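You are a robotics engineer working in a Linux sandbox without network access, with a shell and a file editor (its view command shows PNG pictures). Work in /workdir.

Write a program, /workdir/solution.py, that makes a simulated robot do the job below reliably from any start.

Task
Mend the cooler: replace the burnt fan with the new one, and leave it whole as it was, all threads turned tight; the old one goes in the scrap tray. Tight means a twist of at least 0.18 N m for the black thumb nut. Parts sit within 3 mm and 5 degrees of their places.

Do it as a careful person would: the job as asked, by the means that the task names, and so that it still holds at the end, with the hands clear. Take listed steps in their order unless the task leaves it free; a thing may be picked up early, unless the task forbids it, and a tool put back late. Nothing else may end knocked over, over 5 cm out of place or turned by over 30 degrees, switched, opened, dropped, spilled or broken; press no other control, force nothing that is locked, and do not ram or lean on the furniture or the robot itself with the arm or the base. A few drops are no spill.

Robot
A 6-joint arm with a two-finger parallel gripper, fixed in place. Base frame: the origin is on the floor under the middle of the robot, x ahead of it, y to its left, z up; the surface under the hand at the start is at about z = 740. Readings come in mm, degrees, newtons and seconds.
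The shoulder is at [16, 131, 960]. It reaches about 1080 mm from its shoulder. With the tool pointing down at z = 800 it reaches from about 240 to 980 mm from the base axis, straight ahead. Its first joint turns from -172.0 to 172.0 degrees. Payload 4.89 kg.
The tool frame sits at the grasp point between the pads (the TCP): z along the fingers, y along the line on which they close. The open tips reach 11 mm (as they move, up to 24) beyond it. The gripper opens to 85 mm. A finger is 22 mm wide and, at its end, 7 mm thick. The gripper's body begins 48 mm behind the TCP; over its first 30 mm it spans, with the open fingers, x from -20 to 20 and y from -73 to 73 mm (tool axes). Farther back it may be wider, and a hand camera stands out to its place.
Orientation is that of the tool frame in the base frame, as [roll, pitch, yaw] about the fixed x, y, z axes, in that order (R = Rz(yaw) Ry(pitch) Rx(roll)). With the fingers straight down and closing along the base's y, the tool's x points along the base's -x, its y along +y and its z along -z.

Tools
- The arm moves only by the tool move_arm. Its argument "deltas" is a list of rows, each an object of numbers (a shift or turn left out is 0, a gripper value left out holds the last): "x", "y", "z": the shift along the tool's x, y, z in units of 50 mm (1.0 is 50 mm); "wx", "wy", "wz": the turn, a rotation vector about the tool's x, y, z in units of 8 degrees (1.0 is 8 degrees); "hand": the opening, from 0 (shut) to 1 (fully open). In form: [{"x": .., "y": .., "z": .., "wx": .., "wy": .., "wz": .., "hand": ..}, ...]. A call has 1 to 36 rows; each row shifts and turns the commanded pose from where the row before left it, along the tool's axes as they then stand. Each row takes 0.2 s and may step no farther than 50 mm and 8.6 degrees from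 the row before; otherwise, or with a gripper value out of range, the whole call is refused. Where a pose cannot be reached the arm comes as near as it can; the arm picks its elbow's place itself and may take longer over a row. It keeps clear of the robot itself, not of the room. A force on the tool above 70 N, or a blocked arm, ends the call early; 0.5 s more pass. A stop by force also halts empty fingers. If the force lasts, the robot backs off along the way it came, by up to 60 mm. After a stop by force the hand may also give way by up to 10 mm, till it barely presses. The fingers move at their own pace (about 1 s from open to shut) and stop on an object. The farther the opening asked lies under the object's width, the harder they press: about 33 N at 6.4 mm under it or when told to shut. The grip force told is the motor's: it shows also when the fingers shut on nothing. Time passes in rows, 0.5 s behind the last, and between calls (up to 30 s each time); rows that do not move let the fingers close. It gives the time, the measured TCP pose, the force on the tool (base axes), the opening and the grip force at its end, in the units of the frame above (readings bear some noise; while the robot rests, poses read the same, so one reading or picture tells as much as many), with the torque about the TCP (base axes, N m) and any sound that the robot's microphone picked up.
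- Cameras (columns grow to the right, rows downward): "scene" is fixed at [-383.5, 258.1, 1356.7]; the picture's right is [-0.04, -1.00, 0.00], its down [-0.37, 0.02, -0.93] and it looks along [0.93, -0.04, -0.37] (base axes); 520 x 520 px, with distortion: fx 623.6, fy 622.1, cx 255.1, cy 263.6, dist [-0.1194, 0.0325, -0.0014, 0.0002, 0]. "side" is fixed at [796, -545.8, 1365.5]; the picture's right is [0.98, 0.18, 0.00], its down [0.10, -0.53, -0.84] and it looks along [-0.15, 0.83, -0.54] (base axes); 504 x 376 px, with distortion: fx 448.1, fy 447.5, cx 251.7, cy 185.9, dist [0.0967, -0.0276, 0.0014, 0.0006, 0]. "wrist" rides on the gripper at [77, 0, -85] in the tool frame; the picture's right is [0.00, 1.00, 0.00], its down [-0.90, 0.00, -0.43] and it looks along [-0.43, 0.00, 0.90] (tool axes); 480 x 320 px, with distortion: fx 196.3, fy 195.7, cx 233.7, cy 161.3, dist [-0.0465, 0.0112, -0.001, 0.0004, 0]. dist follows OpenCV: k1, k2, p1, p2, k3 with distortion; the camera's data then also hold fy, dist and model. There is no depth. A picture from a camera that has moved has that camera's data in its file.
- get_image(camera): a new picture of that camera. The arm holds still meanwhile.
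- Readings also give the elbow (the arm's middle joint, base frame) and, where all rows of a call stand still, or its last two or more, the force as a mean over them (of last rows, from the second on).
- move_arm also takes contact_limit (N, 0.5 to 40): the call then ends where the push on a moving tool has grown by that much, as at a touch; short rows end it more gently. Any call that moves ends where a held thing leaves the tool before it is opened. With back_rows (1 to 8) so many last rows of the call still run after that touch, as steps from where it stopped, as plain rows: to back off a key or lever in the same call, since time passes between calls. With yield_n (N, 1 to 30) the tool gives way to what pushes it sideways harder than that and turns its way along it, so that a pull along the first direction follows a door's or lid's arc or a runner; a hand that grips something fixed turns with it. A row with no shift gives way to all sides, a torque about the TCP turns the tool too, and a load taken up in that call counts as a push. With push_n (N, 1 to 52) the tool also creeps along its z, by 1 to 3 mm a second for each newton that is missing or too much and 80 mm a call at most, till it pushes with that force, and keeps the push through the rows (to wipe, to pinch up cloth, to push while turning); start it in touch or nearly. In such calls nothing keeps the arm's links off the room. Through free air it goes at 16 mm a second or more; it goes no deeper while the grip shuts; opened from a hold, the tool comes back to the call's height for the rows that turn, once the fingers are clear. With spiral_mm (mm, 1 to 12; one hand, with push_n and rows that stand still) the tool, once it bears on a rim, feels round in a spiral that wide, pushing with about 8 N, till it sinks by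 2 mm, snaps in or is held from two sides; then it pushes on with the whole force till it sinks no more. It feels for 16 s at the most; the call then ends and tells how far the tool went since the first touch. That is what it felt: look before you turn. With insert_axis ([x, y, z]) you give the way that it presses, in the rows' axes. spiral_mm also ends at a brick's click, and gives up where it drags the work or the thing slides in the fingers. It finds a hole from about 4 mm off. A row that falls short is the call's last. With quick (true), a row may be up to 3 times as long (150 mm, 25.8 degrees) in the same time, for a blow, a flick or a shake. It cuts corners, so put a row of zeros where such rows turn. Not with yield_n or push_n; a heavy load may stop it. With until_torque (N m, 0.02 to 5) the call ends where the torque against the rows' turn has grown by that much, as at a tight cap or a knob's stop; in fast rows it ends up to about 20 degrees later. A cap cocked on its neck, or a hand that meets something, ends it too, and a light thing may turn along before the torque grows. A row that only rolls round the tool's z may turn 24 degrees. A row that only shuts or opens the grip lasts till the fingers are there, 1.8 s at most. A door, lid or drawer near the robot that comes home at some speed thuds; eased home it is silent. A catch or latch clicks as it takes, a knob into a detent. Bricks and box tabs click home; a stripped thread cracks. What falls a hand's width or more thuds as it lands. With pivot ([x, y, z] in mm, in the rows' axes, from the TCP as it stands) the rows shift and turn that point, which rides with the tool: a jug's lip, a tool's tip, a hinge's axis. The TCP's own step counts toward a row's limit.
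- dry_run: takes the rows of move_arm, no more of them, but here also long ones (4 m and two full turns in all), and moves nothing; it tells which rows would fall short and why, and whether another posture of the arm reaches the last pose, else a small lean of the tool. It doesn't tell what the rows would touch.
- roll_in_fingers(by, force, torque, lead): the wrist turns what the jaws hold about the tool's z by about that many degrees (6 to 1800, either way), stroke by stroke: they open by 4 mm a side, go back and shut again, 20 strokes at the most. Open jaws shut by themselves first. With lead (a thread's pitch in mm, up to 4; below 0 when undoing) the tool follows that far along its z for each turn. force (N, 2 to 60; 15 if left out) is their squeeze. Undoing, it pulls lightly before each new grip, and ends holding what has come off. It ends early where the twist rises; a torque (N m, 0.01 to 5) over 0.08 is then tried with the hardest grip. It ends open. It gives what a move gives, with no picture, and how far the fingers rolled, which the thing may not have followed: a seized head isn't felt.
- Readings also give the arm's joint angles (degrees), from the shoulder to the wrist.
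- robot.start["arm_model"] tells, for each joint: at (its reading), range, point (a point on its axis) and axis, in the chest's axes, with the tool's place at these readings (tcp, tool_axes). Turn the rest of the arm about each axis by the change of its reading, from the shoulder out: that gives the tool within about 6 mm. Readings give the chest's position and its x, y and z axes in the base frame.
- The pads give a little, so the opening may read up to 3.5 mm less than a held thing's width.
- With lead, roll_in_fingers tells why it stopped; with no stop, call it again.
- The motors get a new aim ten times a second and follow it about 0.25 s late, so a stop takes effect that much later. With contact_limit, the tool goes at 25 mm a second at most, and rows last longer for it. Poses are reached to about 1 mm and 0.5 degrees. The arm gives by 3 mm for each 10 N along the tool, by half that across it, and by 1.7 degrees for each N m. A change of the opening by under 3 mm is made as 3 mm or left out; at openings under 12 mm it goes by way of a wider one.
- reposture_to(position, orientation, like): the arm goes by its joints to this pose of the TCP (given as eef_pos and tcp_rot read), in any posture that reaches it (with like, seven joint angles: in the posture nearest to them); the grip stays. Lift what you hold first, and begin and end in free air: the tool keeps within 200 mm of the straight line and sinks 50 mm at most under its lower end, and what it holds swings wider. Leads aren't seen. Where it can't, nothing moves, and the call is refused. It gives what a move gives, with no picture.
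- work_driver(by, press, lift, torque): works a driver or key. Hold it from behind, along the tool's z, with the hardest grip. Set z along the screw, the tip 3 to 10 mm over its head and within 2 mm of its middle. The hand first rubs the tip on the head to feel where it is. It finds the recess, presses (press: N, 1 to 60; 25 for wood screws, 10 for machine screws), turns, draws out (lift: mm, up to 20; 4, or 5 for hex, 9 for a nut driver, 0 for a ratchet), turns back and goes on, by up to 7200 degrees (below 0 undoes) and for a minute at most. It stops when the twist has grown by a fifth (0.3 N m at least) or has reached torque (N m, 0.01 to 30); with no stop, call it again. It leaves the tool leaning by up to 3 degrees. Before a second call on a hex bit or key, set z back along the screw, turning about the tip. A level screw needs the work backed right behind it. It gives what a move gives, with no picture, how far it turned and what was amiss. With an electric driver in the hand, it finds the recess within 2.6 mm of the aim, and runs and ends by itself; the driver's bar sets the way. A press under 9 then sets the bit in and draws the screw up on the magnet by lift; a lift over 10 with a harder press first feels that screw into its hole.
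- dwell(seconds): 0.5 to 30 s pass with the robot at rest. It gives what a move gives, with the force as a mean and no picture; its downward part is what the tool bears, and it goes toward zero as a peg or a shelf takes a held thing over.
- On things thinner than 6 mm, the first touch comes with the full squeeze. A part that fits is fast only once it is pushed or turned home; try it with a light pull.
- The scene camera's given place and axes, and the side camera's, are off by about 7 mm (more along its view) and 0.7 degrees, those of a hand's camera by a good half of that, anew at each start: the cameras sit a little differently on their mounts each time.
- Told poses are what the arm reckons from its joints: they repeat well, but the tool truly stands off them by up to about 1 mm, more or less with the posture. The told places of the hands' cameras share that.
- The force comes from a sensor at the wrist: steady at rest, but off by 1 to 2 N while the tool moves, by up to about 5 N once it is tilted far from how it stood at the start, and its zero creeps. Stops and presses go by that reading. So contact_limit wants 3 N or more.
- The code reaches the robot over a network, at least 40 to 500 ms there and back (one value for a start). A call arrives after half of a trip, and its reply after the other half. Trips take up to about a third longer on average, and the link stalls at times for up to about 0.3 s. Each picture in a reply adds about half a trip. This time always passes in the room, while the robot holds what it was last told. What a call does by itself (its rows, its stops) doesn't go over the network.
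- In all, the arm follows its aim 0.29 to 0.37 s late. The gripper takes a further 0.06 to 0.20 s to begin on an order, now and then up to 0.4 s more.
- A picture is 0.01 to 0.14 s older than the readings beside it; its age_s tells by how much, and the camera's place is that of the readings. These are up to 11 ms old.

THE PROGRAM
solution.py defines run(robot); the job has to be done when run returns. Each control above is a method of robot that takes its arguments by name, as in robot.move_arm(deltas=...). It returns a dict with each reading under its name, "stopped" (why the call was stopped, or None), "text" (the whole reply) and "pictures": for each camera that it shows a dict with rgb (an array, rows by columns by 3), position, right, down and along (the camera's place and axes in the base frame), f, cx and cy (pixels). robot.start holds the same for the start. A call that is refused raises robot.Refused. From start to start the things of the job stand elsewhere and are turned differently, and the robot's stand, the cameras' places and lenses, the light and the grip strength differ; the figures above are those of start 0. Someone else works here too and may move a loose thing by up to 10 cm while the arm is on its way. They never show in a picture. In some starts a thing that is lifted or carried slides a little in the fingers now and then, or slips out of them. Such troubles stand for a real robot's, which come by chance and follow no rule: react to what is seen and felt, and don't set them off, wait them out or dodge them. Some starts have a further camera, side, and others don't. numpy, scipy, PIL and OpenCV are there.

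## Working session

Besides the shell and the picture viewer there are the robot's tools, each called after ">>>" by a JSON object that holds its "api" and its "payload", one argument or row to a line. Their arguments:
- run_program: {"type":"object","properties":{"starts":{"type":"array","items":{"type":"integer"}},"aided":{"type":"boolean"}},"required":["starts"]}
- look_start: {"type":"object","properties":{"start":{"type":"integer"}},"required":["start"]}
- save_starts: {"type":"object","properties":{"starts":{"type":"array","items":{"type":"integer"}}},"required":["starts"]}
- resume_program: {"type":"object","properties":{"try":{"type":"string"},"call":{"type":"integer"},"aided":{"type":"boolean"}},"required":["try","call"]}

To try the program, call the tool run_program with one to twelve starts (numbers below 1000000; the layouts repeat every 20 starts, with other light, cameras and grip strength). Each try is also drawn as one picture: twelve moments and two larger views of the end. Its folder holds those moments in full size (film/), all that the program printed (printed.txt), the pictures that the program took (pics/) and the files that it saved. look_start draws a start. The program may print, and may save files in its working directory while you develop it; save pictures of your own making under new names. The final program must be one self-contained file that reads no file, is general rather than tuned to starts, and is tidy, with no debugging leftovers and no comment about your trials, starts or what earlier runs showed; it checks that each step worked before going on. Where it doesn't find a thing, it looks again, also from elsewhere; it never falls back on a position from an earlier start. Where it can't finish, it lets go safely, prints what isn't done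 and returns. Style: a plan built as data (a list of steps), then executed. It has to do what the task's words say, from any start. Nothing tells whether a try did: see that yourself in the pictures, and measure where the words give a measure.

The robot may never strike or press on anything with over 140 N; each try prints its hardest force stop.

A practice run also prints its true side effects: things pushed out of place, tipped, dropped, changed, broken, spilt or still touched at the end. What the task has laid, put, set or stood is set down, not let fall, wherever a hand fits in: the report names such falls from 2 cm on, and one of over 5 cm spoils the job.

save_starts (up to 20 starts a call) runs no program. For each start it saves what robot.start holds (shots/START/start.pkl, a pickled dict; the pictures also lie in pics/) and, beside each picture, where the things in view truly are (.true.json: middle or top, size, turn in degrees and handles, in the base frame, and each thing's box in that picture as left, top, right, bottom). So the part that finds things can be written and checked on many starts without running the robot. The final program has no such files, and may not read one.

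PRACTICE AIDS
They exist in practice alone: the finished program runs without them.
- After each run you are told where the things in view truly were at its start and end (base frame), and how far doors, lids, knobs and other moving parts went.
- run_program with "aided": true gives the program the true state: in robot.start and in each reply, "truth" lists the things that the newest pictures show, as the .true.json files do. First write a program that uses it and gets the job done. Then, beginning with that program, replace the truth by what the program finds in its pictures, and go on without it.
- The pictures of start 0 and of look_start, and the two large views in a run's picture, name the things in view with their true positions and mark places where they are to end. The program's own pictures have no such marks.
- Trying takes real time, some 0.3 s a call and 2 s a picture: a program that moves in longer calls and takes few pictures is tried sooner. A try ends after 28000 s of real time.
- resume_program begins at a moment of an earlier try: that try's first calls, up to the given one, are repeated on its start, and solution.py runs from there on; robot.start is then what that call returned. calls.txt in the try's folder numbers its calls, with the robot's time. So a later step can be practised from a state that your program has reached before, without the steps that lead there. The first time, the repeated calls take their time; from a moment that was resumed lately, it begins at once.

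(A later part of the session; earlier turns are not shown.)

```bash
cd /workdir/runs/011_start10; cut -c1-260 log.txt | head -230
```

```text
[   0    0.0] STEP find the cooler cpu 1 rss 86
[   1    1.5]    move 3 {'z': -69.6} {'hand': 85.0} -> [525.7, -154.2, 1100.1] [-180.0, 0.1, -180.0] F[-0.4, 0.0, -0.1] T[0.01, -0.07, 0.02] w85.3 j-34.2  
[   2    4.2]    move 5 {'x': -155.7, 'y': 152.5} {} -> [680.1, -1.2, 1100.1] [179.8, -0.1, 179.9] F[-0.1, -0.2, 0.7] T[0.01, -0.03, 0.01] w85.3 j-12.5  
[   3    4.2]   look v001 (679.9,-1.4,1100.2 h179.9 t179.8)
[   3    4.2]   FIT f001 search:cooler v1 sup 0.81 fill 0.90 seen 1.00 (627.2,-153.5,742.2 h-90.3 t0.0)  | truth burnt fan [630.0, -150.0, 800.0] yaw -90.0 tilt 0 err [ -2.8  -3.5 -57.8]
[   4    9.1]    move 4 {'x': 2.2, 'y': -153.8, 'z': 40.0, 'wz': 0.3} {} -> [676.8, -153.1, 1060.1] [179.9, -0.1, 179.9] F[0.3, 0.2, 0.3] T[-0.02, 0.01, 0.01] w85.3 j-26.1  
[   5    9.1]   look v002 (677.3,-153.2,1060.1 h179.9 t179.8)
[   5    9.1]   FIT f002 track:find_cooler v2 sup 0.85 fill 0.78 seen 1.00 (628.6,-154.2,740.9 h-90.4 t0.0)  | truth burnt fan [630.0, -150.0, 800.0] yaw -90.0 tilt 0 err [ -1.4  -4.2 -59.1]
[   5    9.1]       guess (627.2,-153.5,742.2 h-90.3 t0.0)
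[   5    9.1] STEP find the leaflet cpu 4 rss 124
[   5    9.1]   FIT f003 search:leaflet v2 sup 0.95 fill 0.79 seen 0.53 (797.7,-153.3,741.5 h-89.8 t0.0)  | truth fan [746.0, -192.0, 754.0] yaw 38.0 tilt 0 err [ 51.7  38.7 -12.5]
[   5    9.1] STEP feel for the bench cpu 7 rss 129
[   5    9.1]  > travel (530.4,96.6,793.8 h179.6 t180.0) 26
[   6   15.7]    move 10 {'x': 153.7, 'y': 246.1, 'z': 266.2, 'wz': 0.1} {'hand': 26.0} -> [530.4, 97.7, 794.2] [179.9, 0.1, 179.4] F[0.2, -0.2, 0.8] T[0.05, -0.01, 0.01] w26.5 j-3.9  
[   6   15.7]  > lower (530.4,96.6,763.8 h179.6 t180.0) force=4 beyond=15
[   7   17.3]    move 4 {'z': 17.0} {'contact_limit': 4} -> [530.4, 97.8, 777.1] [179.9, 0.1, 179.4] F[0.2, 0.4, 0.5] T[-0.04, 0.01, 0.03] w26.5 j-3.9  
[   8   19.8]    move 14 {'z': 28.0} {'contact_limit': 4} -> [530.3, 97.8, 763.7] [179.9, 0.1, 179.4] F[-0.6, 0.7, 1.8] T[-0.08, -0.09, 0.0] w26.5 j-3.9 STOP stopped in row 9: the force on the tool changed by as much as was asked; the commanded pose now lies o
[   8   19.8]  < lower -0.10 cpu 0.0 
[   9   21.0]    move 2 {'z': -20.0} {} -> [530.5, 97.6, 783.8] [179.9, 0.1, 179.4] F[0.5, 1.4, -0.2] T[-0.16, 0.05, 0.01] w26.5 j-3.9  
[   9   21.0] STEP calibrate the hand camera cpu 7 rss 129
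[   9   21.0]  > travel (628.8,-129.2,928.2 h-90.4 t180.0) 85.00
[  10   24.6]    move 14 {'x': 62.4, 'y': -213.9, 'z': -144.6, 'wy': 0.1, 'wz': -90.2} {'hand': 85.0} -> [629.6, -129.0, 928.0] [179.6, 0.1, -90.2] F[0.2, 0.5, 0.2] T[-0.06, 0.0, 0.02] w85.3 j-115.8  
[  11   24.6]   look v003 (628.6,-128.2,928.0 h-90.3 t179.7)
[  11   24.6]  > travel (653.6,-154.3,928.2 h179.6 t180.0) 85.00
[  12   28.1]    move 12 {'x': 2.1, 'y': -31.8, 'wz': 90.0} {'hand': 85.0} -> [654.5, -153.6, 928.1] [179.9, -0.3, 179.9] F[0.3, 0.9, -0.4] T[-0.12, 0.07, 0.02] w85.3 j-27.0  
[  13   28.1]   look v004 (654.6,-153.9,927.8 h179.9 t179.7)
[  13   28.1]  > travel (628.4,-179.2,928.2 h89.6 t180.0) 85.00
[  14   31.6]    move 12 {'x': 2.1, 'y': -31.8, 'wz': 90.0} {'hand': 85.0} -> [629.5, -179.0, 928.2] [-179.9, 0.0, 89.7] F[0.2, 0.8, 0.8] T[-0.09, 0.02, 0.01] w85.3 j59.9  
[  15   31.6]   look v005 (628.4,-180.3,928.2 h89.7 t179.8)
[  15   31.6]  > travel (603.6,-154.0,928.2 h-0.4 t180.0) 85.00
[  16   35.1]    move 12 {'x': 2.1, 'y': -31.8, 'wz': 90.0} {'hand': 85.0} -> [605.2, -153.9, 928.3] [-179.9, 0.0, -0.2] F[-0.2, 0.6, 0.4] T[-0.07, -0.07, 0.02] w85.3 j150.8  
[  17   35.1]   look v006 (603.0,-154.4,928.1 h-0.2 t179.8)
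[  17   35.1]   FIT f004 calibrate v6 sup 0.87 fill 0.90 seen 1.00 (629.2,-149.8,739.9 h-90.3 t0.0)  | truth burnt fan [630.0, -150.0, 800.0] yaw -90.0 tilt 0 err [ -0.8   0.2 -60.1]
[  17   35.1]   correction [ 2.87 -0.48  0.52] [-0.15  0.31  0.05]
[  17   35.1]   FIT f005 track:calibrate_camera v6 sup 0.60 fill 0.80 seen 0.54 (794.7,-143.8,739.9 h-88.7 t0.0)  | truth fan [746.0, -192.0, 754.0] yaw 38.0 tilt 0 err [ 48.7  48.2 -14.1]
[  17   35.1]       guess (797.7,-153.3,739.9 h-89.8 t0.0)
[  17   35.1] STEP find the scrap tray cpu 11 rss 176
[  17   35.1]   FIT f006 search:tray v1 sup 0.82 fill 0.97 seen 0.70 (659.4,-437.2,754.7 h73.9 t0.0)  | truth black thumb nut [630.0, -232.0, 853.0] yaw -90.0 tilt 0 err [  29.4 -205.2  -98.3]
[  17   35.1]   FIT f007 search:tray v2 sup 0.97 fill 1.00 seen 1.00 (655.2,-455.4,754.5 h162.6 t0.0)  | truth scrap tray [658.0, -457.0, 755.0] yaw -107.0 tilt 0 err [-2.8  1.6 -0.5]
[  17   35.1] STEP find the new fan cpu 13 rss 176
[  17   35.1]   FIT f008 search:new fan v1 sup 0.95 fill 0.89 seen 1.00 (743.8,-193.2,754.2 h-142.3 t0.0)  | truth fan [746.0, -192.0, 754.0] yaw 38.0 tilt 0 err [-2.2 -1.2  0.2]
[  17   35.1]   FIT f009 search:new fan v2 sup 0.97 fill 0.79 seen 1.00 (745.0,-193.3,753.6 h-142.9 t0.0)  | truth fan [746.0, -192.0, 754.0] yaw 38.0 tilt 0 err [-1.  -1.3 -0.4]
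[  17   35.1] STEP take off the left nut cpu 15 rss 176
[  17   35.1]  > regrip left nut 0.00 166.00
[  18   44.8]    move 1 {} {'hand': np.float64(37.8)} -> [605.2, -153.9, 928.3] [-179.9, 0.0, -0.1] F[-0.31, 0.2, 0.95] T[0.01, -0.07, 0.01] w37.5 j150.7  
[  18   44.8]  > travel (629.7,-67.8,911.5 h8.8 t180.0)
[  19   47.1]    move 3 {'x': 30.1, 'y': -84.7, 'z': 16.7, 'wz': -9.2} {} -> [630.1, -68.4, 911.3] [-179.9, 0.2, 9.0] F[-0.5, 0.4, 0.3] T[-0.06, -0.1, 0.01] w37.5 j150.7  
[  20   48.1]    move 1 {'wz': 15.1} {} -> [630.1, -68.4, 911.4] [-179.9, 0.2, -6.2] F[0.0, 0.7, 0.6] T[-0.1, 0.01, 0.01] w37.5 j165.8  
[  20   48.1]  > lower (629.7,-67.8,871.5 h-6.2 t180.0) force=6 beyond=0
[  21   50.0]    move 6 {'z': 27.0} {'contact_limit': 6} -> [630.3, -68.3, 884.3] [-179.9, 0.2, -6.1] F[0.1, 0.3, 1.2] T[-0.02, 0.03, 0.03] w37.5 j165.8  
[  22   52.2]    move 7 {'z': 13.0} {'contact_limit': 6} -> [630.2, -68.4, 871.0] [-179.9, 0.2, -6.1] F[-0.1, 0.2, 0.8] T[-0.02, -0.04, 0.02] w37.5 j165.8  
[  22   52.2]  < lower -0.50 cpu 0.0 
[  23   53.2]    move 1 {'x': -0.5, 'y': -0.5, 'z': -0.5, 'wx': -0.1, 'wy': 0.2, 'wz': 0.1} {} -> [629.7, -68.1, 871.2] [179.8, -0.2, -6.1] F[0.5, 0.4, 0.7] T[-0.05, 0.06, 0.02] w37.5 j165.8  
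[  24   54.2]    move 1 {'y': -0.3, 'z': -0.3, 'wx': 0.2, 'wy': -0.2, 'wz': 0.1} {} -> [630.1, -67.1, 871.1] [180.0, 0.2, -6.5] F[0.4, 0.8, 0.6] T[-0.11, 0.04, 0.03] w37.5 j166.3  
[  25   55.1]    move 1 {'x': -0.3, 'y': 0.8, 'z': -0.4, 'wy': 0.2, 'wz': -0.3} {} -> [629.4, -67.9, 872.2] [-180.0, 0.1, -6.0] F[-0.7, 0.5, 0.0] T[-0.05, -0.13, 0.0] w37.5 j165.7  
[  26   56.5]    move 1 {} {'hand': np.float64(15.8)} -> [629.5, -67.6, 872.2] [-180.0, 0.1, -5.9] F[-0.5, 0.61, 0.21] T[0.07, -0.1, -0.01] w25.7 j165.6  
[  26   56.5]  < regrip 0.00 cpu 0.1 
[  27   60.1]    move 14 {'z': -0.9, 'wz': -332.0} {} -> [629.7, -67.3, 873.0] [-179.9, 0.0, -34.1] F[-0.2, 4.9, 0.4] T[-0.26, 0.01, -0.02] w25.7 j-166.2  
[  27   60.1]  > regrip left nut 0.92 166.00
[  28   61.3]    move 1 {} {'hand': np.float64(37.8)} -> [629.6, -68.0, 873.3] [-179.9, 0.0, -34.0] F[-0.15, 1.85, -0.05] T[-0.14, -0.06, 0.0] w37.5 j-166.4  
[  29   64.8]    move 14 {'wz': 332.0} {} -> [629.5, -68.2, 873.5] [-180.0, 0.0, -6.2] F[0.4, 0.6, 0.1] T[-0.08, 0.02, 0.0] w37.5 j165.9  
[  30   65.8]    move 1 {'x': 0.2, 'y': -0.4, 'z': 1.1} {} -> [629.7, -68.1, 872.3] [-180.0, 0.0, -6.1] F[0.2, 0.7, 0.5] T[-0.08, 0.01, 0.04] w37.5 j165.7  
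[  31   68.1]    move 1 {} {'hand': np.float64(15.8)} -> [629.7, -67.7, 872.3] [-179.9, 0.0, -6.0] F[0.37, 0.84, 0.32] T[-0.06, 0.01, 0.02] w24.0 j165.7  
[  31   68.1]  < regrip 0.04 cpu 0.0 
[  32   71.8]    move 14 {'z': -0.9, 'wz': -332.0} {} -> [629.7, -67.4, 873.2] [-179.8, 0.1, -34.2] F[-0.5, 0.0, -0.2] T[-0.04, -0.1, -0.03] w24.0 j-166.2  
[  32   71.8]  > regrip left nut 1.84 166.00
[  33   73.1]    move 1 {} {'hand': np.float64(37.8)} -> [629.7, -67.4, 873.2] [-179.8, 0.2, -34.1] F[-0.69, 0.39, 0.08] T[-0.07, -0.13, -0.01] w38.1 j-166.2  
[  34   76.7]    move 14 {'wz': 332.0} {} -> [629.7, -67.6, 873.4] [179.8, 0.0, -6.2] F[0.1, 0.8, 1.0] T[-0.12, 0.02, -0.02] w38.3 j166.0  
[  35   78.1]    move 1 {} {'hand': np.float64(15.8)} -> [629.8, -67.6, 873.5] [179.9, -0.1, -6.2] F[0.09, 0.92, 0.97] T[-0.1, 0.03, -0.01] w25.9 j165.9  
[  35   78.1]  < regrip -0.02 cpu 0.0 
[  36   81.8]    move 14 {'z': -0.9, 'wz': -332.0} {} -> [630.1, -67.5, 874.6] [-180.0, 0.0, -34.3] F[0.4, 0.5, -1.1] T[-0.07, 0.05, 0.01] w25.7 j-166.0  
[  36   81.8]  > regrip left nut 2.77 166.00
[  37   83.1]    move 1 {} {'hand': np.float64(37.8)} -> [630.1, -67.4, 875.7] [-180.0, 0.0, -34.2] F[0.24, 0.72, -0.63] T[-0.11, -0.02, 0.02] w37.5 j-166.1  
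[  38   86.7]    move 14 {'wz': 332.0} {} -> [629.9, -67.5, 875.5] [-179.9, 0.0, -6.3] F[0.2, 0.5, 0.6] T[-0.06, 0.01, -0.01] w37.5 j166.0  
[  39   87.7]    move 1 {'x': -0.1, 'y': 0.4, 'z': 1.2, 'wx': -0.1, 'wz': -0.1} {} -> [629.9, -67.6, 874.0] [-179.9, -0.1, -6.2] F[0.2, 0.7, 1.1] T[-0.09, 0.01, 0.0] w37.5 j165.9  
[  40   88.7]    move 1 {'x': -0.2, 'y': 0.3, 'z': -0.3, 'wx': -0.1, 'wy': -0.1} {} -> [629.2, -68.4, 874.1] [-179.9, -0.1, -6.2] F[0.5, 0.8, 0.5] T[-0.11, 0.05, 0.03] w37.5 j165.8  
[  41   89.7]    move 1 {'x': 0.5, 'y': -0.6, 'z': -0.2, 'wx': -0.1, 'wy': -0.1} {} -> [629.9, -67.4, 874.1] [179.7, 0.2, -6.2] F[-0.2, 0.1, 0.4] T[-0.01, -0.06, 0.02] w37.5 j166.1  
[  42   91.2]    move 1 {} {'hand': np.float64(15.8)} -> [629.9, -67.3, 874.2] [179.7, 0.2, -6.2] F[-0.02, 0.14, 0.41] T[0.02, -0.02, 0.01] w25.1 j166.1  
[  42   91.2]  < regrip 0.02 cpu 0.0 
[  43   94.8]    move 14 {'z': -0.9, 'wz': -332.0} {} -> [629.8, -67.4, 875.2] [180.0, -0.1, -34.4] F[0.8, 0.4, -0.4] T[0.14, 0.02, -0.02] w25.1 j-165.9  
[  43   94.8]  > regrip left nut 3.69 166.00
[  44   96.0]    move 1 {} {'hand': np.float64(37.8)} -> [630.1, -67.6, 875.9] [179.8, 0.0, -34.3] F[-0.05, 0.16, -0.67] T[0.01, -0.02, 0.01] w38.3 j-165.8  
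[  45   99.5]    move 14 {'wz': 332.0} {} -> [629.9, -67.7, 875.8] [179.6, 0.2, -6.3] F[-0.3, -0.1, 1.0] T[0.03, -0.08, 0.02] w38.3 j166.2  
[  46  100.5]    move 1 {'x': -0.2, 'y': 0.1, 'z': 0.6, 'wx': 0.4, 'wy': 0.2, 'wz': -0.1} {} -> [629.8, -67.8, 875.7] [-179.9, 0.0, -6.3] F[-0.3, 0.6, 0.5] T[-0.05, -0.07, 0.03] w38.3 j166.0  
[  47  101.5]    move 1 {'x': -0.1, 'z': 0.5, 'wx': -0.1, 'wz': -0.1} {} -> [629.6, -67.9, 874.8] [-179.9, 0.0, -6.3] F[0.2, 0.7, 0.5] T[-0.07, 0.02, 0.03] w38.3 j166.0  
[  48  102.5]    move 1 {'x': 0.1, 'y': -0.1, 'z': -0.4, 'wx': -0.1, 'wz': -0.1} {} -> [629.6, -67.9, 874.8] [-179.9, 0.0, -6.3] F[0.1, 0.6, 0.5] T[-0.05, 0.0, 0.03] w38.3 j166.0  
[  49  103.9]    move 1 {} {'hand': np.float64(15.8)} -> [629.6, -67.7, 874.9] [-179.9, 0.0, -5.7] F[0.34, 1.13, 0.83] T[-0.11, 0.02, 0.05] w24.8 j165.4  
[  49  103.9]  < regrip 0.03 cpu 0.0 
[  50  107.4]    move 14 {'z': -0.9, 'wz': -332.0} {} -> [629.7, -67.4, 875.9] [-179.9, 0.0, -34.0] F[0.3, 0.4, 0.6] T[-0.08, -0.05, -0.01] w24.8 j-166.3  
[  50  107.4]  > thread_holds
[  51  109.7]    move 3 {} {} -> [629.7, -67.3, 875.9] [-180.0, 0.2, -33.9] F[-0.25, 0.08, 0.23] T[-0.07, 0.04, 0.03] w24.8 j-166.3  
[  52  111.5]    move 5 {'z': -3.0} {} -> [629.7, -67.3, 875.9] [-180.0, 0.2, -33.9] F[0.42, 0.01, -10.63] T[-0.04, 0.03, 0.01] w24.8 j-166.4  
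[  53  112.5]    move 1 {'z': 3.0} {} -> [629.7, -67.3, 875.9] [-180.0, 0.2, -33.9] F[-1.2, 0.9, -4.0] T[-0.08, 0.08, 0.03] w24.8 j-166.3  
[  53  112.5]  < thread_holds True cpu 0.0 
[  53  112.5]  > regrip left nut 4.61 166.00
[  54  115.2]    move 1 {} {'hand': np.float64(37.8)} -> [629.8, -67.4, 874.8] [179.9, -0.3, -33.9] F[-0.84, 0.36, 0.32] T[-0.05, -0.08, 0.01] w37.5 j-166.3  
[  55  118.9]    move 14 {'wz': 332.0} {} -> [629.3, -67.2, 876.5] [179.8, -0.1, -6.1] F[0.1, 0.3, 0.8] T[-0.05, -0.02, -0.01] w37.5 j165.9  
[  56  119.9]    move 1 {'x': 0.5, 'y': 0.6, 'z': 0.4, 'wx': 0.2, 'wy': -0.1, 'wz': 0.1} {} -> [630.2, -68.1, 876.5] [179.8, 0.0, -6.0] F[-0.8, 0.5, 0.7] T[-0.05, -0.14, 0.0] w37.5 j165.8  
[  57  120.8]    move 1 {'x': -0.5, 'y': -0.2, 'z': 0.4, 'wx': 0.2, 'wz': 0.2} {} -> [630.1, -68.0, 875.6] [-179.6, 0.1, -6.5] F[-0.8, -0.1, 0.3] T[0.03, -0.1, 0.03] w37.5 j166.0  
[  58  121.8]    move 1 {'x': -0.4, 'y': -0.1, 'z': -0.5, 'wx': -0.4, 'wy': 0.1, 'wz': -0.3} {} -> [629.1, -68.0, 876.4] [179.9, -0.1, -6.0] F[0.0, 0.0, 0.1] T[0.0, -0.02, 0.01] w37.5 j165.7  
[  59  123.2]    move 1 {} {'hand': np.float64(15.8)} -> [629.2, -67.5, 876.4] [179.8, 0.0, -6.0] F[0.39, 1.69, 0.16] T[0.0, -0.04, 0.03] w25.9 j165.8  
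[  59  123.2]  < regrip 0.01 cpu 0.0 
[  60  126.8]    move 14 {'z': -0.9, 'wz': -332.0} {} -> [629.1, -67.2, 877.1] [-179.9, 0.0, -34.0] F[-1.1, 3.4, 1.0] T[0.05, 0.1, 0.01] w25.9 j-166.3  
[  60  126.8]  > thread_holds
[  61  128.2]    move 3 {} {} -> [629.1, -67.2, 877.1] [-179.9, -0.1, -33.9] F[-0.9, 3.45, 0.86] T[0.03, 0.07, 0.03] w25.9 j-166.4  
[  62  129.9]    move 5 {'z': -3.0} {} -> [629.1, -67.2, 877.1] [-179.9, -0.1, -33.9] F[1.65, 3.68, -5.49] T[0.05, -0.03, 0.03] w25.9 j-166.4  
[  63  130.9]    move 1 {'z': 3.0} {} -> [629.1, -67.2, 877.1] [-179.9, -0.1, -33.9] F[0.3, 3.4, -0.5] T[0.04, 0.04, 0.01] w25.9 j-166.4  
[  63  130.9]  < thread_holds True cpu 0.0 
[  63  130.9]  > regrip left nut 5.53 166.00
[  64  132.3]    move 1 {} {'hand': np.float64(37.8)} -> [629.3, -68.3, 877.4] [180.0, -0.1, -34.0] F[0.0, 1.67, -0.02] T[-0.09, -0.03, 0.03] w38.1 j-166.3  
[  65  135.9]    move 14 {'wz': 332.0} {} -> [629.2, -68.4, 877.4] [180.0, 0.1, -6.2] F[-0.1, 1.0, 0.3] T[-0.14, -0.03, 0.01] w38.1 j165.8  
[  66  136.8]    move 1 {'x': 0.5, 'y': -0.6, 'z': 0.4, 'wy': 0.1} {} -> [629.7, -67.7, 877.3] [180.0, 0.1, -6.1] F[-0.1, 0.7, 0.3] T[-0.08, -0.03, 0.0] w38.1 j165.8  
[  67  139.1]    move 1 {} {'hand': np.float64(15.8)} -> [629.8, -67.7, 877.3] [179.9, -0.3, -6.1] F[-0.01, 0.5, 0.32] T[-0.06, -0.01, 0.0] w24.8 j165.9  
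[  67  139.1]  < regrip 0.00 cpu 0.0 
[  68  142.7]    move 14 {'z': -0.9, 'wz': -332.0} {} -> [630.0, -67.6, 878.8] [-179.9, -0.1, -34.1] F[-0.1, -0.2, 0.6] T[0.01, -0.07, 0.03] w24.3 j-166.2  
[  68  142.7]  > thread_holds
[  69  144.1]    move 3 {} {} -> [630.0, -67.5, 878.8] [-180.0, -0.1, -34.1] F[0.0, -0.19, 0.47] T[0.02, -0.04, 0.02] w24.3 j-166.2  
[  70  145.8]    move 5 {'z': -3.0} {} -> [629.8, -67.5, 881.7] [-180.0, -0.1, -34.1] F[0.64, 0.43, -0.15] T[-0.03, 0.07, 0.01] w24.3 j-166.2  
[  71  146.8]    move 1 {'z': 3.0} {} -> [629.9, -67.7, 878.5] [-180.0, -0.1, -34.1] F[-0.1, 0.1, 0.2] T[-0.01, -0.08, 0.02] w24.3 j-166.2  
[  71  146.8]  < thread_holds False cpu 0.0 
[  72  148.2]    move 3 {'z': -12.0} {'contact_limit': 18} -> [630.2, -67.4, 890.8] [-180.0, -0.1, -34.1] F[-0.4, 0.4, -0.5] T[-0.05, -0.08, -0.01] w24.3 j-166.2  
[  72  148.2]  > take left nut
[  72  148.2]  > park
[  72  148.2]  > choose_setting <generator object Scene.free_spots at 0x
[  72  148.2]  < choose_setting ((520.2,20.8,739.9 h-90.3 t0.0),0,0) cpu 0.0 
[  72  148.2]  > travel (520.2,20.8,811.5 h-90.3 t180.0)
[  73  151.8]    move 13 {'x': -127.2, 'y': 46.4, 'z': 78.5, 'wz': 56.1} {} -> [520.9, 21.4, 811.2] [-179.9, -0.2, -90.1] F[-0.5, 0.2, 0.3] T[-0.03, -0.08, 0.01] w24.3 j-104.1  
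[  73  151.8]  > set_down ((520.2,20.8,739.9 h-90.3 t0.0),0,0)
[  73  151.8]  > check_hold
[  74  151.8]   look v007 (519.8,22.2,811.6 h-90.1 t179.8)
[  74  151.8]   FIT f010 track:check_hold v7 sup 0.84 fill 0.97 seen 0.77 (520.2,27.8,786.5 h-89.6 t5.7)  | truth black thumb nut [521.0, 21.0, 793.0] yaw 20.0 tilt 1 err [-0.8  6.8 -6.5]
[  74  151.8]       guess (519.8,22.2,793.5 h-90.1 t0.2)
[  74  151.8]  < check_hold True cpu 0.2 (-5.6,-0.4,25.1 h-0.5 t174.3)
[  75  153.1]    move 1 {'x': 3.2, 'y': -0.4, 'z': -7.4, 'wx': -1.9, 'wy': 5.4, 'wz': 0.4} {} -> [521.5, 17.9, 819.3] [178.5, -5.6, -90.5] F[0.2, -0.1, -0.6] T[0.01, 0.03, 0.01] w24.3 j-100.9  
[  75  153.1]  > lower (520.6,17.6,773.9 h-90.6 t174.3) beyond=10
[  76  155.3]    move 7 {'x': -3.0, 'y': -1.0, 'z': 31.8} {'contact_limit': 5.0} -> [520.9, 17.4, 787.0] [178.5, -5.6, -90.5] F[-0.8, 1.3, 1.5] T[-0.17, -0.13, 0.06] w24.3 j-101.0  
[  77  158.5]    move 12 {'x': -2.2, 'y': -0.8, 'z': 22.9} {'contact_limit': 5.0} -> [521.5, 17.8, 767.7] [178.5, -5.6, -90.5] F[-0.4, 0.9, 0.7] T[-0.1, -0.11, 0.03] w24.3 j-100.9 STOP stopped in row 12: the force on the tool changed by as much as was asked; t
[  77  158.5]  < lower -6.20 cpu 0.0 
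[  77  158.5]  > let_go
[  78  159.9]    move 1 {} {'hand': np.float64(39.8)} -> [521.5, 17.8, 767.7] [178.5, -5.6, -90.5] F[-0.42, 0.9, 0.48] T[-0.12, -0.09, 0.02] w40.5 j-100.9  
[  79  161.4]    move 4 {'z': -45.0} {} -> [522.3, 22.4, 811.6] [178.5, -5.6, -90.5] F[0.1, 0.5, 0.0] T[-0.06, 0.0, 0.02] w40.5 j-100.3  
[  79  161.4]  < let_go left nut cpu 0.0 
[  79  161.4]  > confirm left nut
[  80  161.4]   look v008 (521.0,23.2,811.8 h-90.5 t174.2)
[  80  161.4]   FIT f011 track:confirm v8 sup 0.84 fill 0.96 seen 1.00 (519.7,15.1,748.4 h-91.0 t0.0)  | truth black thumb nut [520.0, 15.0, 748.0] yaw 19.0 tilt 0 err [-0.3  0.1  0.4]
[  80  161.4]       guess (521.3,20.9,748.4 h-90.2 t0.0)
[  80  161.4] STEP take off the right nut cpu 16 rss 176
[  80  161.4]  > regrip right nut 0.00 166.00
[  81  163.4]    move 1 {} {'hand': np.float64(37.8)} -> [522.3, 22.2, 811.9] [178.5, -5.6, -90.5] F[0.07, 0.48, 0.17] T[-0.04, -0.02, 0.03] w37.3 j-100.4  
[  81  163.4]  > travel (628.8,-231.8,911.5 h-114.4 t180.0)
[  82  166.1]    move 9 {'x': 231.4, 'y': -154.4, 'z': -86.2, 'wx': 0.2, 'wy': -5.8, 'wz': 23.9} {} -> [628.4, -232.8, 910.6] [179.6, -0.1, -114.6] F[-0.1, 0.6, 0.9] T[-0.11, -0.04, 0.01] w37.3 j-100.2  
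[  83  169.3]    move 12 {'wz': 266.3} {} -> [628.5, -232.9, 910.9] [-179.9, 0.3, -20.8] F[-0.5, 0.3, 0.5] T[-0.04, -0.1, 0.03] w37.3 j165.9  
[  83  169.3]  > lower (628.8,-231.8,871.5 h-20.7 t180.0) force=6 beyond=0
[  84  171.3]    move 6 {'z': 27.0} {'contact_limit': 6} -> [628.6, -232.8, 884.0] [-179.9, 0.4, -20.6] F[0.7, 0.4, 0.8] T[-0.04, 0.06, 0.01] w37.3 j165.7  
[  85  173.5]    move 7 {'z': 13.0} {'contact_limit': 6} -> [628.6, -232.9, 870.1] [-179.9, 0.4, -20.6] F[0.3, 1.2, 0.2] T[-0.15, 0.02, 0.02] w37.3 j165.7  
[  85  173.5]  < lower -1.40 cpu 0.0 
[  86  174.5]    move 1 {'x': -0.2, 'y': -1.1, 'z': -1.4, 'wx': -0.1, 'wy': 0.4, 'wz': 0.1} {} -> [628.4, -231.4, 871.7] [-180.0, -0.1, -21.1] F[-0.1, 0.1, -1.0] T[0.01, -0.02, 0.04] w37.3 j166.3  
[  87  175.4]    move 1 {'x': 0.5, 'y': 0.3, 'z': 0.2, 'wy': -0.1, 'wz': -0.4} {} -> [628.4, -231.4, 871.8] [-180.0, -0.1, -20.6] F[-0.3, 0.3, -0.5] T[-0.03, -0.06, 0.03] w37.3 j165.8  
[  88  176.4]    move 1 {'x': 0.5, 'y': 0.3, 'z': 0.3, 'wy': -0.1, 'wz': 0.1} {} -> [629.4, -232.2, 870.6] [-180.0, -0.1, -20.6] F[0.0, 0.6, 0.0] T[-0.08, -0.03, 0.03] w37.3 j165.8  
[  89  178.7]    move 1 {} {'hand': np.float64(15.8)} -> [629.4, -231.4, 870.8] [-179.9, -0.1, -20.6] F[1.3, 2.79, 0.25] T[-0.14, 0.0, 0.01] w24.3 j165.8  
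[  89  178.7]  < regrip 0.03 cpu 0.2 
[  90  182.3]    move 14 {'z': -0.9, 'wz': -332.0} {} -> [629.9, -231.1, 871.8] [179.8, 0.0, -48.5] F[2.3, 1.7, 0.3] T[-0.06, -0.06, 0.0] w24.3 j-166.1  
[  90  182.3]  > regrip right nut 0.92 166.00
[  91  183.6]    move 1 {} {'hand': np.float64(37.8)} -> [629.3, -231.9, 872.9] [179.8, 0.0, -48.9] F[0.22, 0.42, 0.04] T[-0.03, -0.1, 0.02] w38.1 j-165.8  
[  92  187.3]    move 14 {'wz': 332.0} {} -> [629.0, -232.0, 872.6] [179.8, 0.1, -20.8] F[-0.2, 0.8, 0.3] T[-0.12, -0.04, 0.01] w38.1 j166.1  
[  93  188.7]    move 1 {} {'hand': np.float64(15.8)} -> [629.1, -231.3, 872.9] [179.9, 0.1, -20.8] F[0.86, 2.3, 0.99] T[-0.06, 0.0, 0.02] w25.7 j166.1  
[  93  188.7]  < regrip 0.01 cpu 0.0 
[  94  192.3]    move 14 {'z': -0.9, 'wz': -332.0} {} -> [629.8, -231.1, 873.6] [-180.0, 0.2, -48.8] F[0.6, 1.9, 0.1] T[0.1, -0.05, 0.01] w25.7 j-165.9  
[  94  192.3]  > regrip right nut 1.84 166.00
[  95  193.8]    move 1 {} {'hand': np.float64(37.8)} -> [629.6, -232.3, 873.9] [180.0, -0.1, -48.7] F[0.38, 1.58, 0.07] T[-0.09, 0.06, 0.01] w37.5 j-166.1  
[  96  197.4]    move 14 {'wz': 332.0} {} -> [629.5, -232.4, 873.7] [179.9, 0.0, -21.0] F[0.3, 0.8, 0.4] T[-0.12, 0.04, 0.01] w37.5 j166.2  
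[  97  198.4]    move 1 {'x': -0.9, 'y': -0.3, 'z': 0.4, 'wx': 0.1, 'wz': -0.3} {} -> [628.5, -232.0, 873.3] [179.9, 0.0, -20.5] F[0.4, 0.6, 0.5] T[-0.1, 0.04, 0.0] w37.5 j165.7  
[  98  200.0]    move 1 {} {'hand': np.float64(15.8)} -> [628.9, -231.4, 873.7] [-180.0, 0.0, -20.4] F[0.65, 2.77, 0.76] T[-0.16, -0.03, 0.01] w25.7 j165.7  
[  98  200.0]  < regrip 0.00 cpu 0.0 
[  99  203.6]    move 14 {'z': -0.9, 'wz': -332.0} {} -> [629.2, -230.7, 874.9] [-179.8, 0.0, -48.5] F[0.9, 2.0, 0.1] T[0.0, -0.04, 0.0] w25.7 j-166.3  
[  99  203.6]  > regrip right nut 2.77 166.00
[ 100  204.8]    move 1 {} {'hand': np.float64(37.8)} -> [628.7, -231.7, 874.7] [-179.8, 0.0, -48.4] F[0.22, 0.9, 0.5] T[-0.05, 0.0, 0.03] w37.5 j-166.5  
[ 101  208.3]    move 14 {'wz': 332.0} {} -> [628.5, -231.7, 874.4] [-179.9, 0.0, -20.7] F[-0.5, 0.9, 0.6] T[-0.1, -0.1, 0.02] w37.5 j165.9  
[ 102  209.7]    move 1 {} {'hand': np.float64(15.8)} -> [628.7, -231.3, 874.6] [-179.8, 0.0, -20.6] F[0.03, 1.97, 0.72] T[-0.17, -0.09, 0.06] w24.3 j165.8  
[ 102  209.7]  < regrip 0.02 cpu 0.0 
[ 103  213.3]    move 14 {'z': -0.9, 'wz': -332.0} {} -> [629.3, -230.9, 875.5] [-179.9, 0.3, -48.3] F[2.6, 3.3, 0.4] T[-0.14, 0.12, -0.03] w24.0 j-166.4  
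[ 103  213.3]  > regrip right nut 3.69 166.00
[ 104  214.5]    move 1 {} {'hand': np.float64(37.8)} -> [628.8, -231.5, 876.7] [-179.9, 0.2, -48.6] F[0.31, 0.66, -0.63] T[0.04, -0.06, 0.02] w38.3 j-166.2  
[ 105  218.0]    move 14 {'wz': 332.0} {} -> [628.7, -231.6, 876.4] [180.0, 0.1, -20.8] F[-0.4, 1.1, -0.1] T[-0.15, -0.08, 0.02] w38.3 j166.0  
[ 106  219.0]    move 1 {'x': 0.2, 'y': 0.2, 'z': 1.2, 'wy': 0.1, 'wz': -0.1} {} -> [628.6, -231.4, 875.3] [-180.0, 0.1, -20.6] F[-0.1, 0.3, 0.3] T[-0.01, -0.04, 0.02] w38.3 j165.9  
[ 107  220.0]    move 1 {'x': 0.3, 'y': 0.3, 'z': 0.1, 'wy': 0.1, 'wz': 0.1} {} -> [629.4, -232.3, 875.3] [-180.0, 0.1, -20.6] F[-0.5, 0.6, 0.4] T[-0.09, -0.09, 0.03] w38.3 j165.9  
[ 108  221.0]    move 1 {'x': -0.7, 'y': -0.2, 'z': 0.1, 'wy': 0.1, 'wz': 0.1} {} -> [628.5, -231.7, 875.2] [179.8, -0.4, -20.6] F[-0.7, 0.0, 0.7] T[0.03, -0.12, 0.02] w38.3 j165.9  
[ 109  222.3]    move 1 {} {'hand': np.float64(15.8)} -> [628.6, -231.2, 875.3] [179.9, -0.4, -20.6] F[-0.19, 1.49, 0.82] T[0.03, -0.11, 0.04] w25.9 j165.8  
[ 109  222.3]  < regrip 0.02 cpu 0.0 
[ 110  226.1]    move 14 {'z': -0.9, 'wz': -332.0} {} -> [629.2, -230.8, 876.2] [-179.6, -0.1, -48.4] F[3.2, 3.7, 0.3] T[-0.13, 0.08, 0.01] w25.9 j-166.5  
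[ 110  226.1]  > thread_holds
[ 111  227.5]    move 3 {} {} -> [629.2, -230.8, 876.2] [-179.6, -0.1, -48.3] F[2.53, 2.83, 0.56] T[-0.07, 0.04, 0.01] w25.9 j-166.6  
[ 112  229.3]    move 5 {'z': -3.0} {} -> [629.2, -230.8, 876.2] [-179.6, -0.1, -48.3] F[3.88, 1.87, -5.09] T[-0.05, -0.04, 0.02] w25.9 j-166.6  
[ 113  230.2]    move 1 {'z': 3.0} {} -> [629.2, -230.8, 876.2] [-179.6, -0.1, -48.3] F[2.6, 2.8, 0.6] T[-0.02, -0.02, 0.02] w25.9 j-166.6  
[ 113  230.2]  < thread_holds True cpu 0.0 
[ 113  230.2]  > regrip right nut 4.61 166.00
[ 114  231.6]    move 1 {} {'hand': np.float64(37.8)} -> [628.3, -231.8, 876.3] [-179.6, -0.1, -48.7] F[0.79, 0.95, -0.23] T[-0.06, 0.02, 0.0] w37.5 j-166.2  
[ 115  235.2]    move 14 {'wz': 332.0} {} -> [628.2, -231.9, 876.3] [180.0, -0.4, -20.8] F[0.2, 0.6, 0.9] T[-0.09, 0.02, 0.02] w37.5 j165.9  
[ 116  236.2]    move 1 {'x': 0.5, 'y': -0.3, 'z': 0.2, 'wy': -0.4, 'wz': -0.1} {} -> [628.8, -231.3, 876.3] [-179.8, 0.1, -20.7] F[0.1, 0.6, 0.5] T[-0.09, 0.0, 0.02] w37.5 j165.9  
[ 117  237.2]    move 1 {'x': 0.2, 'y': 0.5, 'z': 0.2, 'wx': -0.2, 'wy': 0.1} {} -> [628.6, -231.6, 876.4] [-179.8, 0.1, -20.7] F[0.2, 0.3, 0.4] T[-0.04, 0.03, 0.02] w37.5 j165.9  
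[ 118  238.1]    move 1 {'x': 0.3, 'y': 0.2, 'z': 0.3, 'wx': -0.2, 'wy': 0.1} {} -> [628.7, -232.8, 875.3] [179.5, -0.2, -20.7] F[-0.5, 1.0, 0.6] T[-0.14, -0.1, 0.02] w37.5 j166.0  
[ 119  239.7]    move 1 {} {'hand': np.float64(15.8)} -> [629.4, -231.4, 875.6] [179.8, -0.2, -20.7] F[0.59, 3.31, 0.83] T[-0.03, -0.08, 0.03] w25.1 j166.0  
[ 119  239.7]  < regrip 0.02 cpu 0.0 
[ 120  243.3]    move 14 {'z': -0.9, 'wz': -332.0} {} -> [629.7, -231.2, 876.4] [-179.9, 0.1, -48.4] F[3.3, 5.0, 0.5] T[-0.01, -0.08, -0.01] w25.1 j-166.4  
[ 120  243.3]  > thread_holds
[ 121  244.7]    move 3 {} {} -> [629.7, -231.2, 876.4] [-179.9, 0.0, -48.3] F[3.49, 4.74, 0.34] T[-0.03, -0.06, -0.01] w25.1 j-166.5  
[ 122  246.4]    move 5 {'z': -3.0} {} -> [629.7, -231.2, 876.4] [-179.9, 0.1, -48.3] F[3.87, 2.21, -5.37] T[-0.03, -0.15, -0.02] w25.1 j-166.4  
[ 123  247.4]    move 1 {'z': 3.0} {} -> [629.7, -231.2, 876.4] [-179.9, 0.0, -48.3] F[2.7, 3.2, 0.2] T[-0.05, -0.04, -0.01] w25.1 j-166.4  
[ 123  247.4]  < thread_holds True cpu 0.0 
[ 123  247.4]  > regrip right nut 5.53 166.00
[ 124  248.8]    move 1 {} {'hand': np.float64(37.8)} -> [629.1, -231.9, 877.2] [179.6, -0.1, -48.8] F[0.84, 1.56, -0.39] T[-0.13, 0.02, 0.03] w38.1 j-165.8  
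[ 125  252.5]    move 14 {'wz': 332.0} {} -> [629.4, -232.4, 877.0] [179.6, 0.1, -20.6] F[-0.1, 1.2, 0.7] T[-0.15, -0.03, 0.0] w38.1 j166.0  
[ 126  253.5]    move 1 {'x': -0.8, 'y': -0.3, 'wx': 0.4, 'wy': 0.1, 'wz': 0.1} {} -> [628.6, -231.9, 877.0] [-179.9, -0.1, -20.5] F[0.3, 0.1, 0.4] T[0.0, 0.0, 0.0] w38.1 j165.7  
[ 127  254.9]    move 1 {} {'hand': np.float64(15.8)} -> [628.8, -231.4, 877.1] [-179.8, -0.1, -20.5] F[0.66, 1.94, 0.76] T[-0.03, -0.05, 0.03] w25.1 j165.7  
[ 127  254.9]  < regrip 0.00 cpu 0.0 
[ 128  258.7]    move 14 {'z': -0.9, 'wz': -332.0} {} -> [629.6, -231.6, 878.2] [-179.7, -0.3, -48.4] F[4.1, 1.3, 0.2] T[-0.02, -0.24, 0.03] w24.0 j-166.4  
[ 128  258.7]  > thread_holds
[ 129  260.1]    move 3 {} {} -> [629.6, -231.6, 878.2] [-179.7, -0.2, -48.3] F[4.36, 1.16, 0.35] T[-0.05, -0.22, 0.03] w24.0 j-166.5  
[ 130  261.9]    move 5 {'z': -3.0} {} -> [628.2, -232.0, 881.1] [-179.9, -0.1, -48.7] F[0.44, 0.6, 0.22] T[-0.06, 0.05, -0.01] w24.0 j-166.2  
[ 131  262.9]    move 1 {'z': 3.0} {} -> [628.2, -231.7, 880.3] [-179.9, -0.1, -48.7] F[-0.9, 1.1, 4.8] T[-0.02, 0.01, 0.01] w24.0 j-166.2  
[ 131  262.9]  < thread_holds False cpu 0.0 
[ 132  264.2]    move 3 {'z': -12.0} {'contact_limit': 18} -> [628.1, -231.9, 890.0] [-179.9, -0.1, -48.7] F[0.4, 0.5, -0.5] T[-0.05, 0.05, 0.01] w24.0 j-166.2  
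[ 132  264.2]  > take right nut
[ 132  264.2]  > park
[ 132  264.2]  > choose_setting <generator object Scene.free_spots at 0x
[ 132  264.2]  < choose_setting ((518.3,-319.2,739.9 h-90.3 t0.0),0,0) cpu 0.1 
[ 132  264.2]  > travel (518.3,-319.2,811.5 h-90.3 t180.0)
[ 133  267.4]    move 11 {'x': 33.9, 'y': 133.7, 'z': 78.5, 'wz': 41.6} {} -> [518.0, -319.3, 811.4] [-179.7, -0.1, -90.4] F[-0.2, 0.4, 0.5] T[-0.04, -0.05, 0.0] w24.0 j-138.4  
[ 133  267.4]  > set_down ((518.3,-319.2,739.9 h-90.3 t0.0),0,0)
[ 133  267.4]  > check_hold
```

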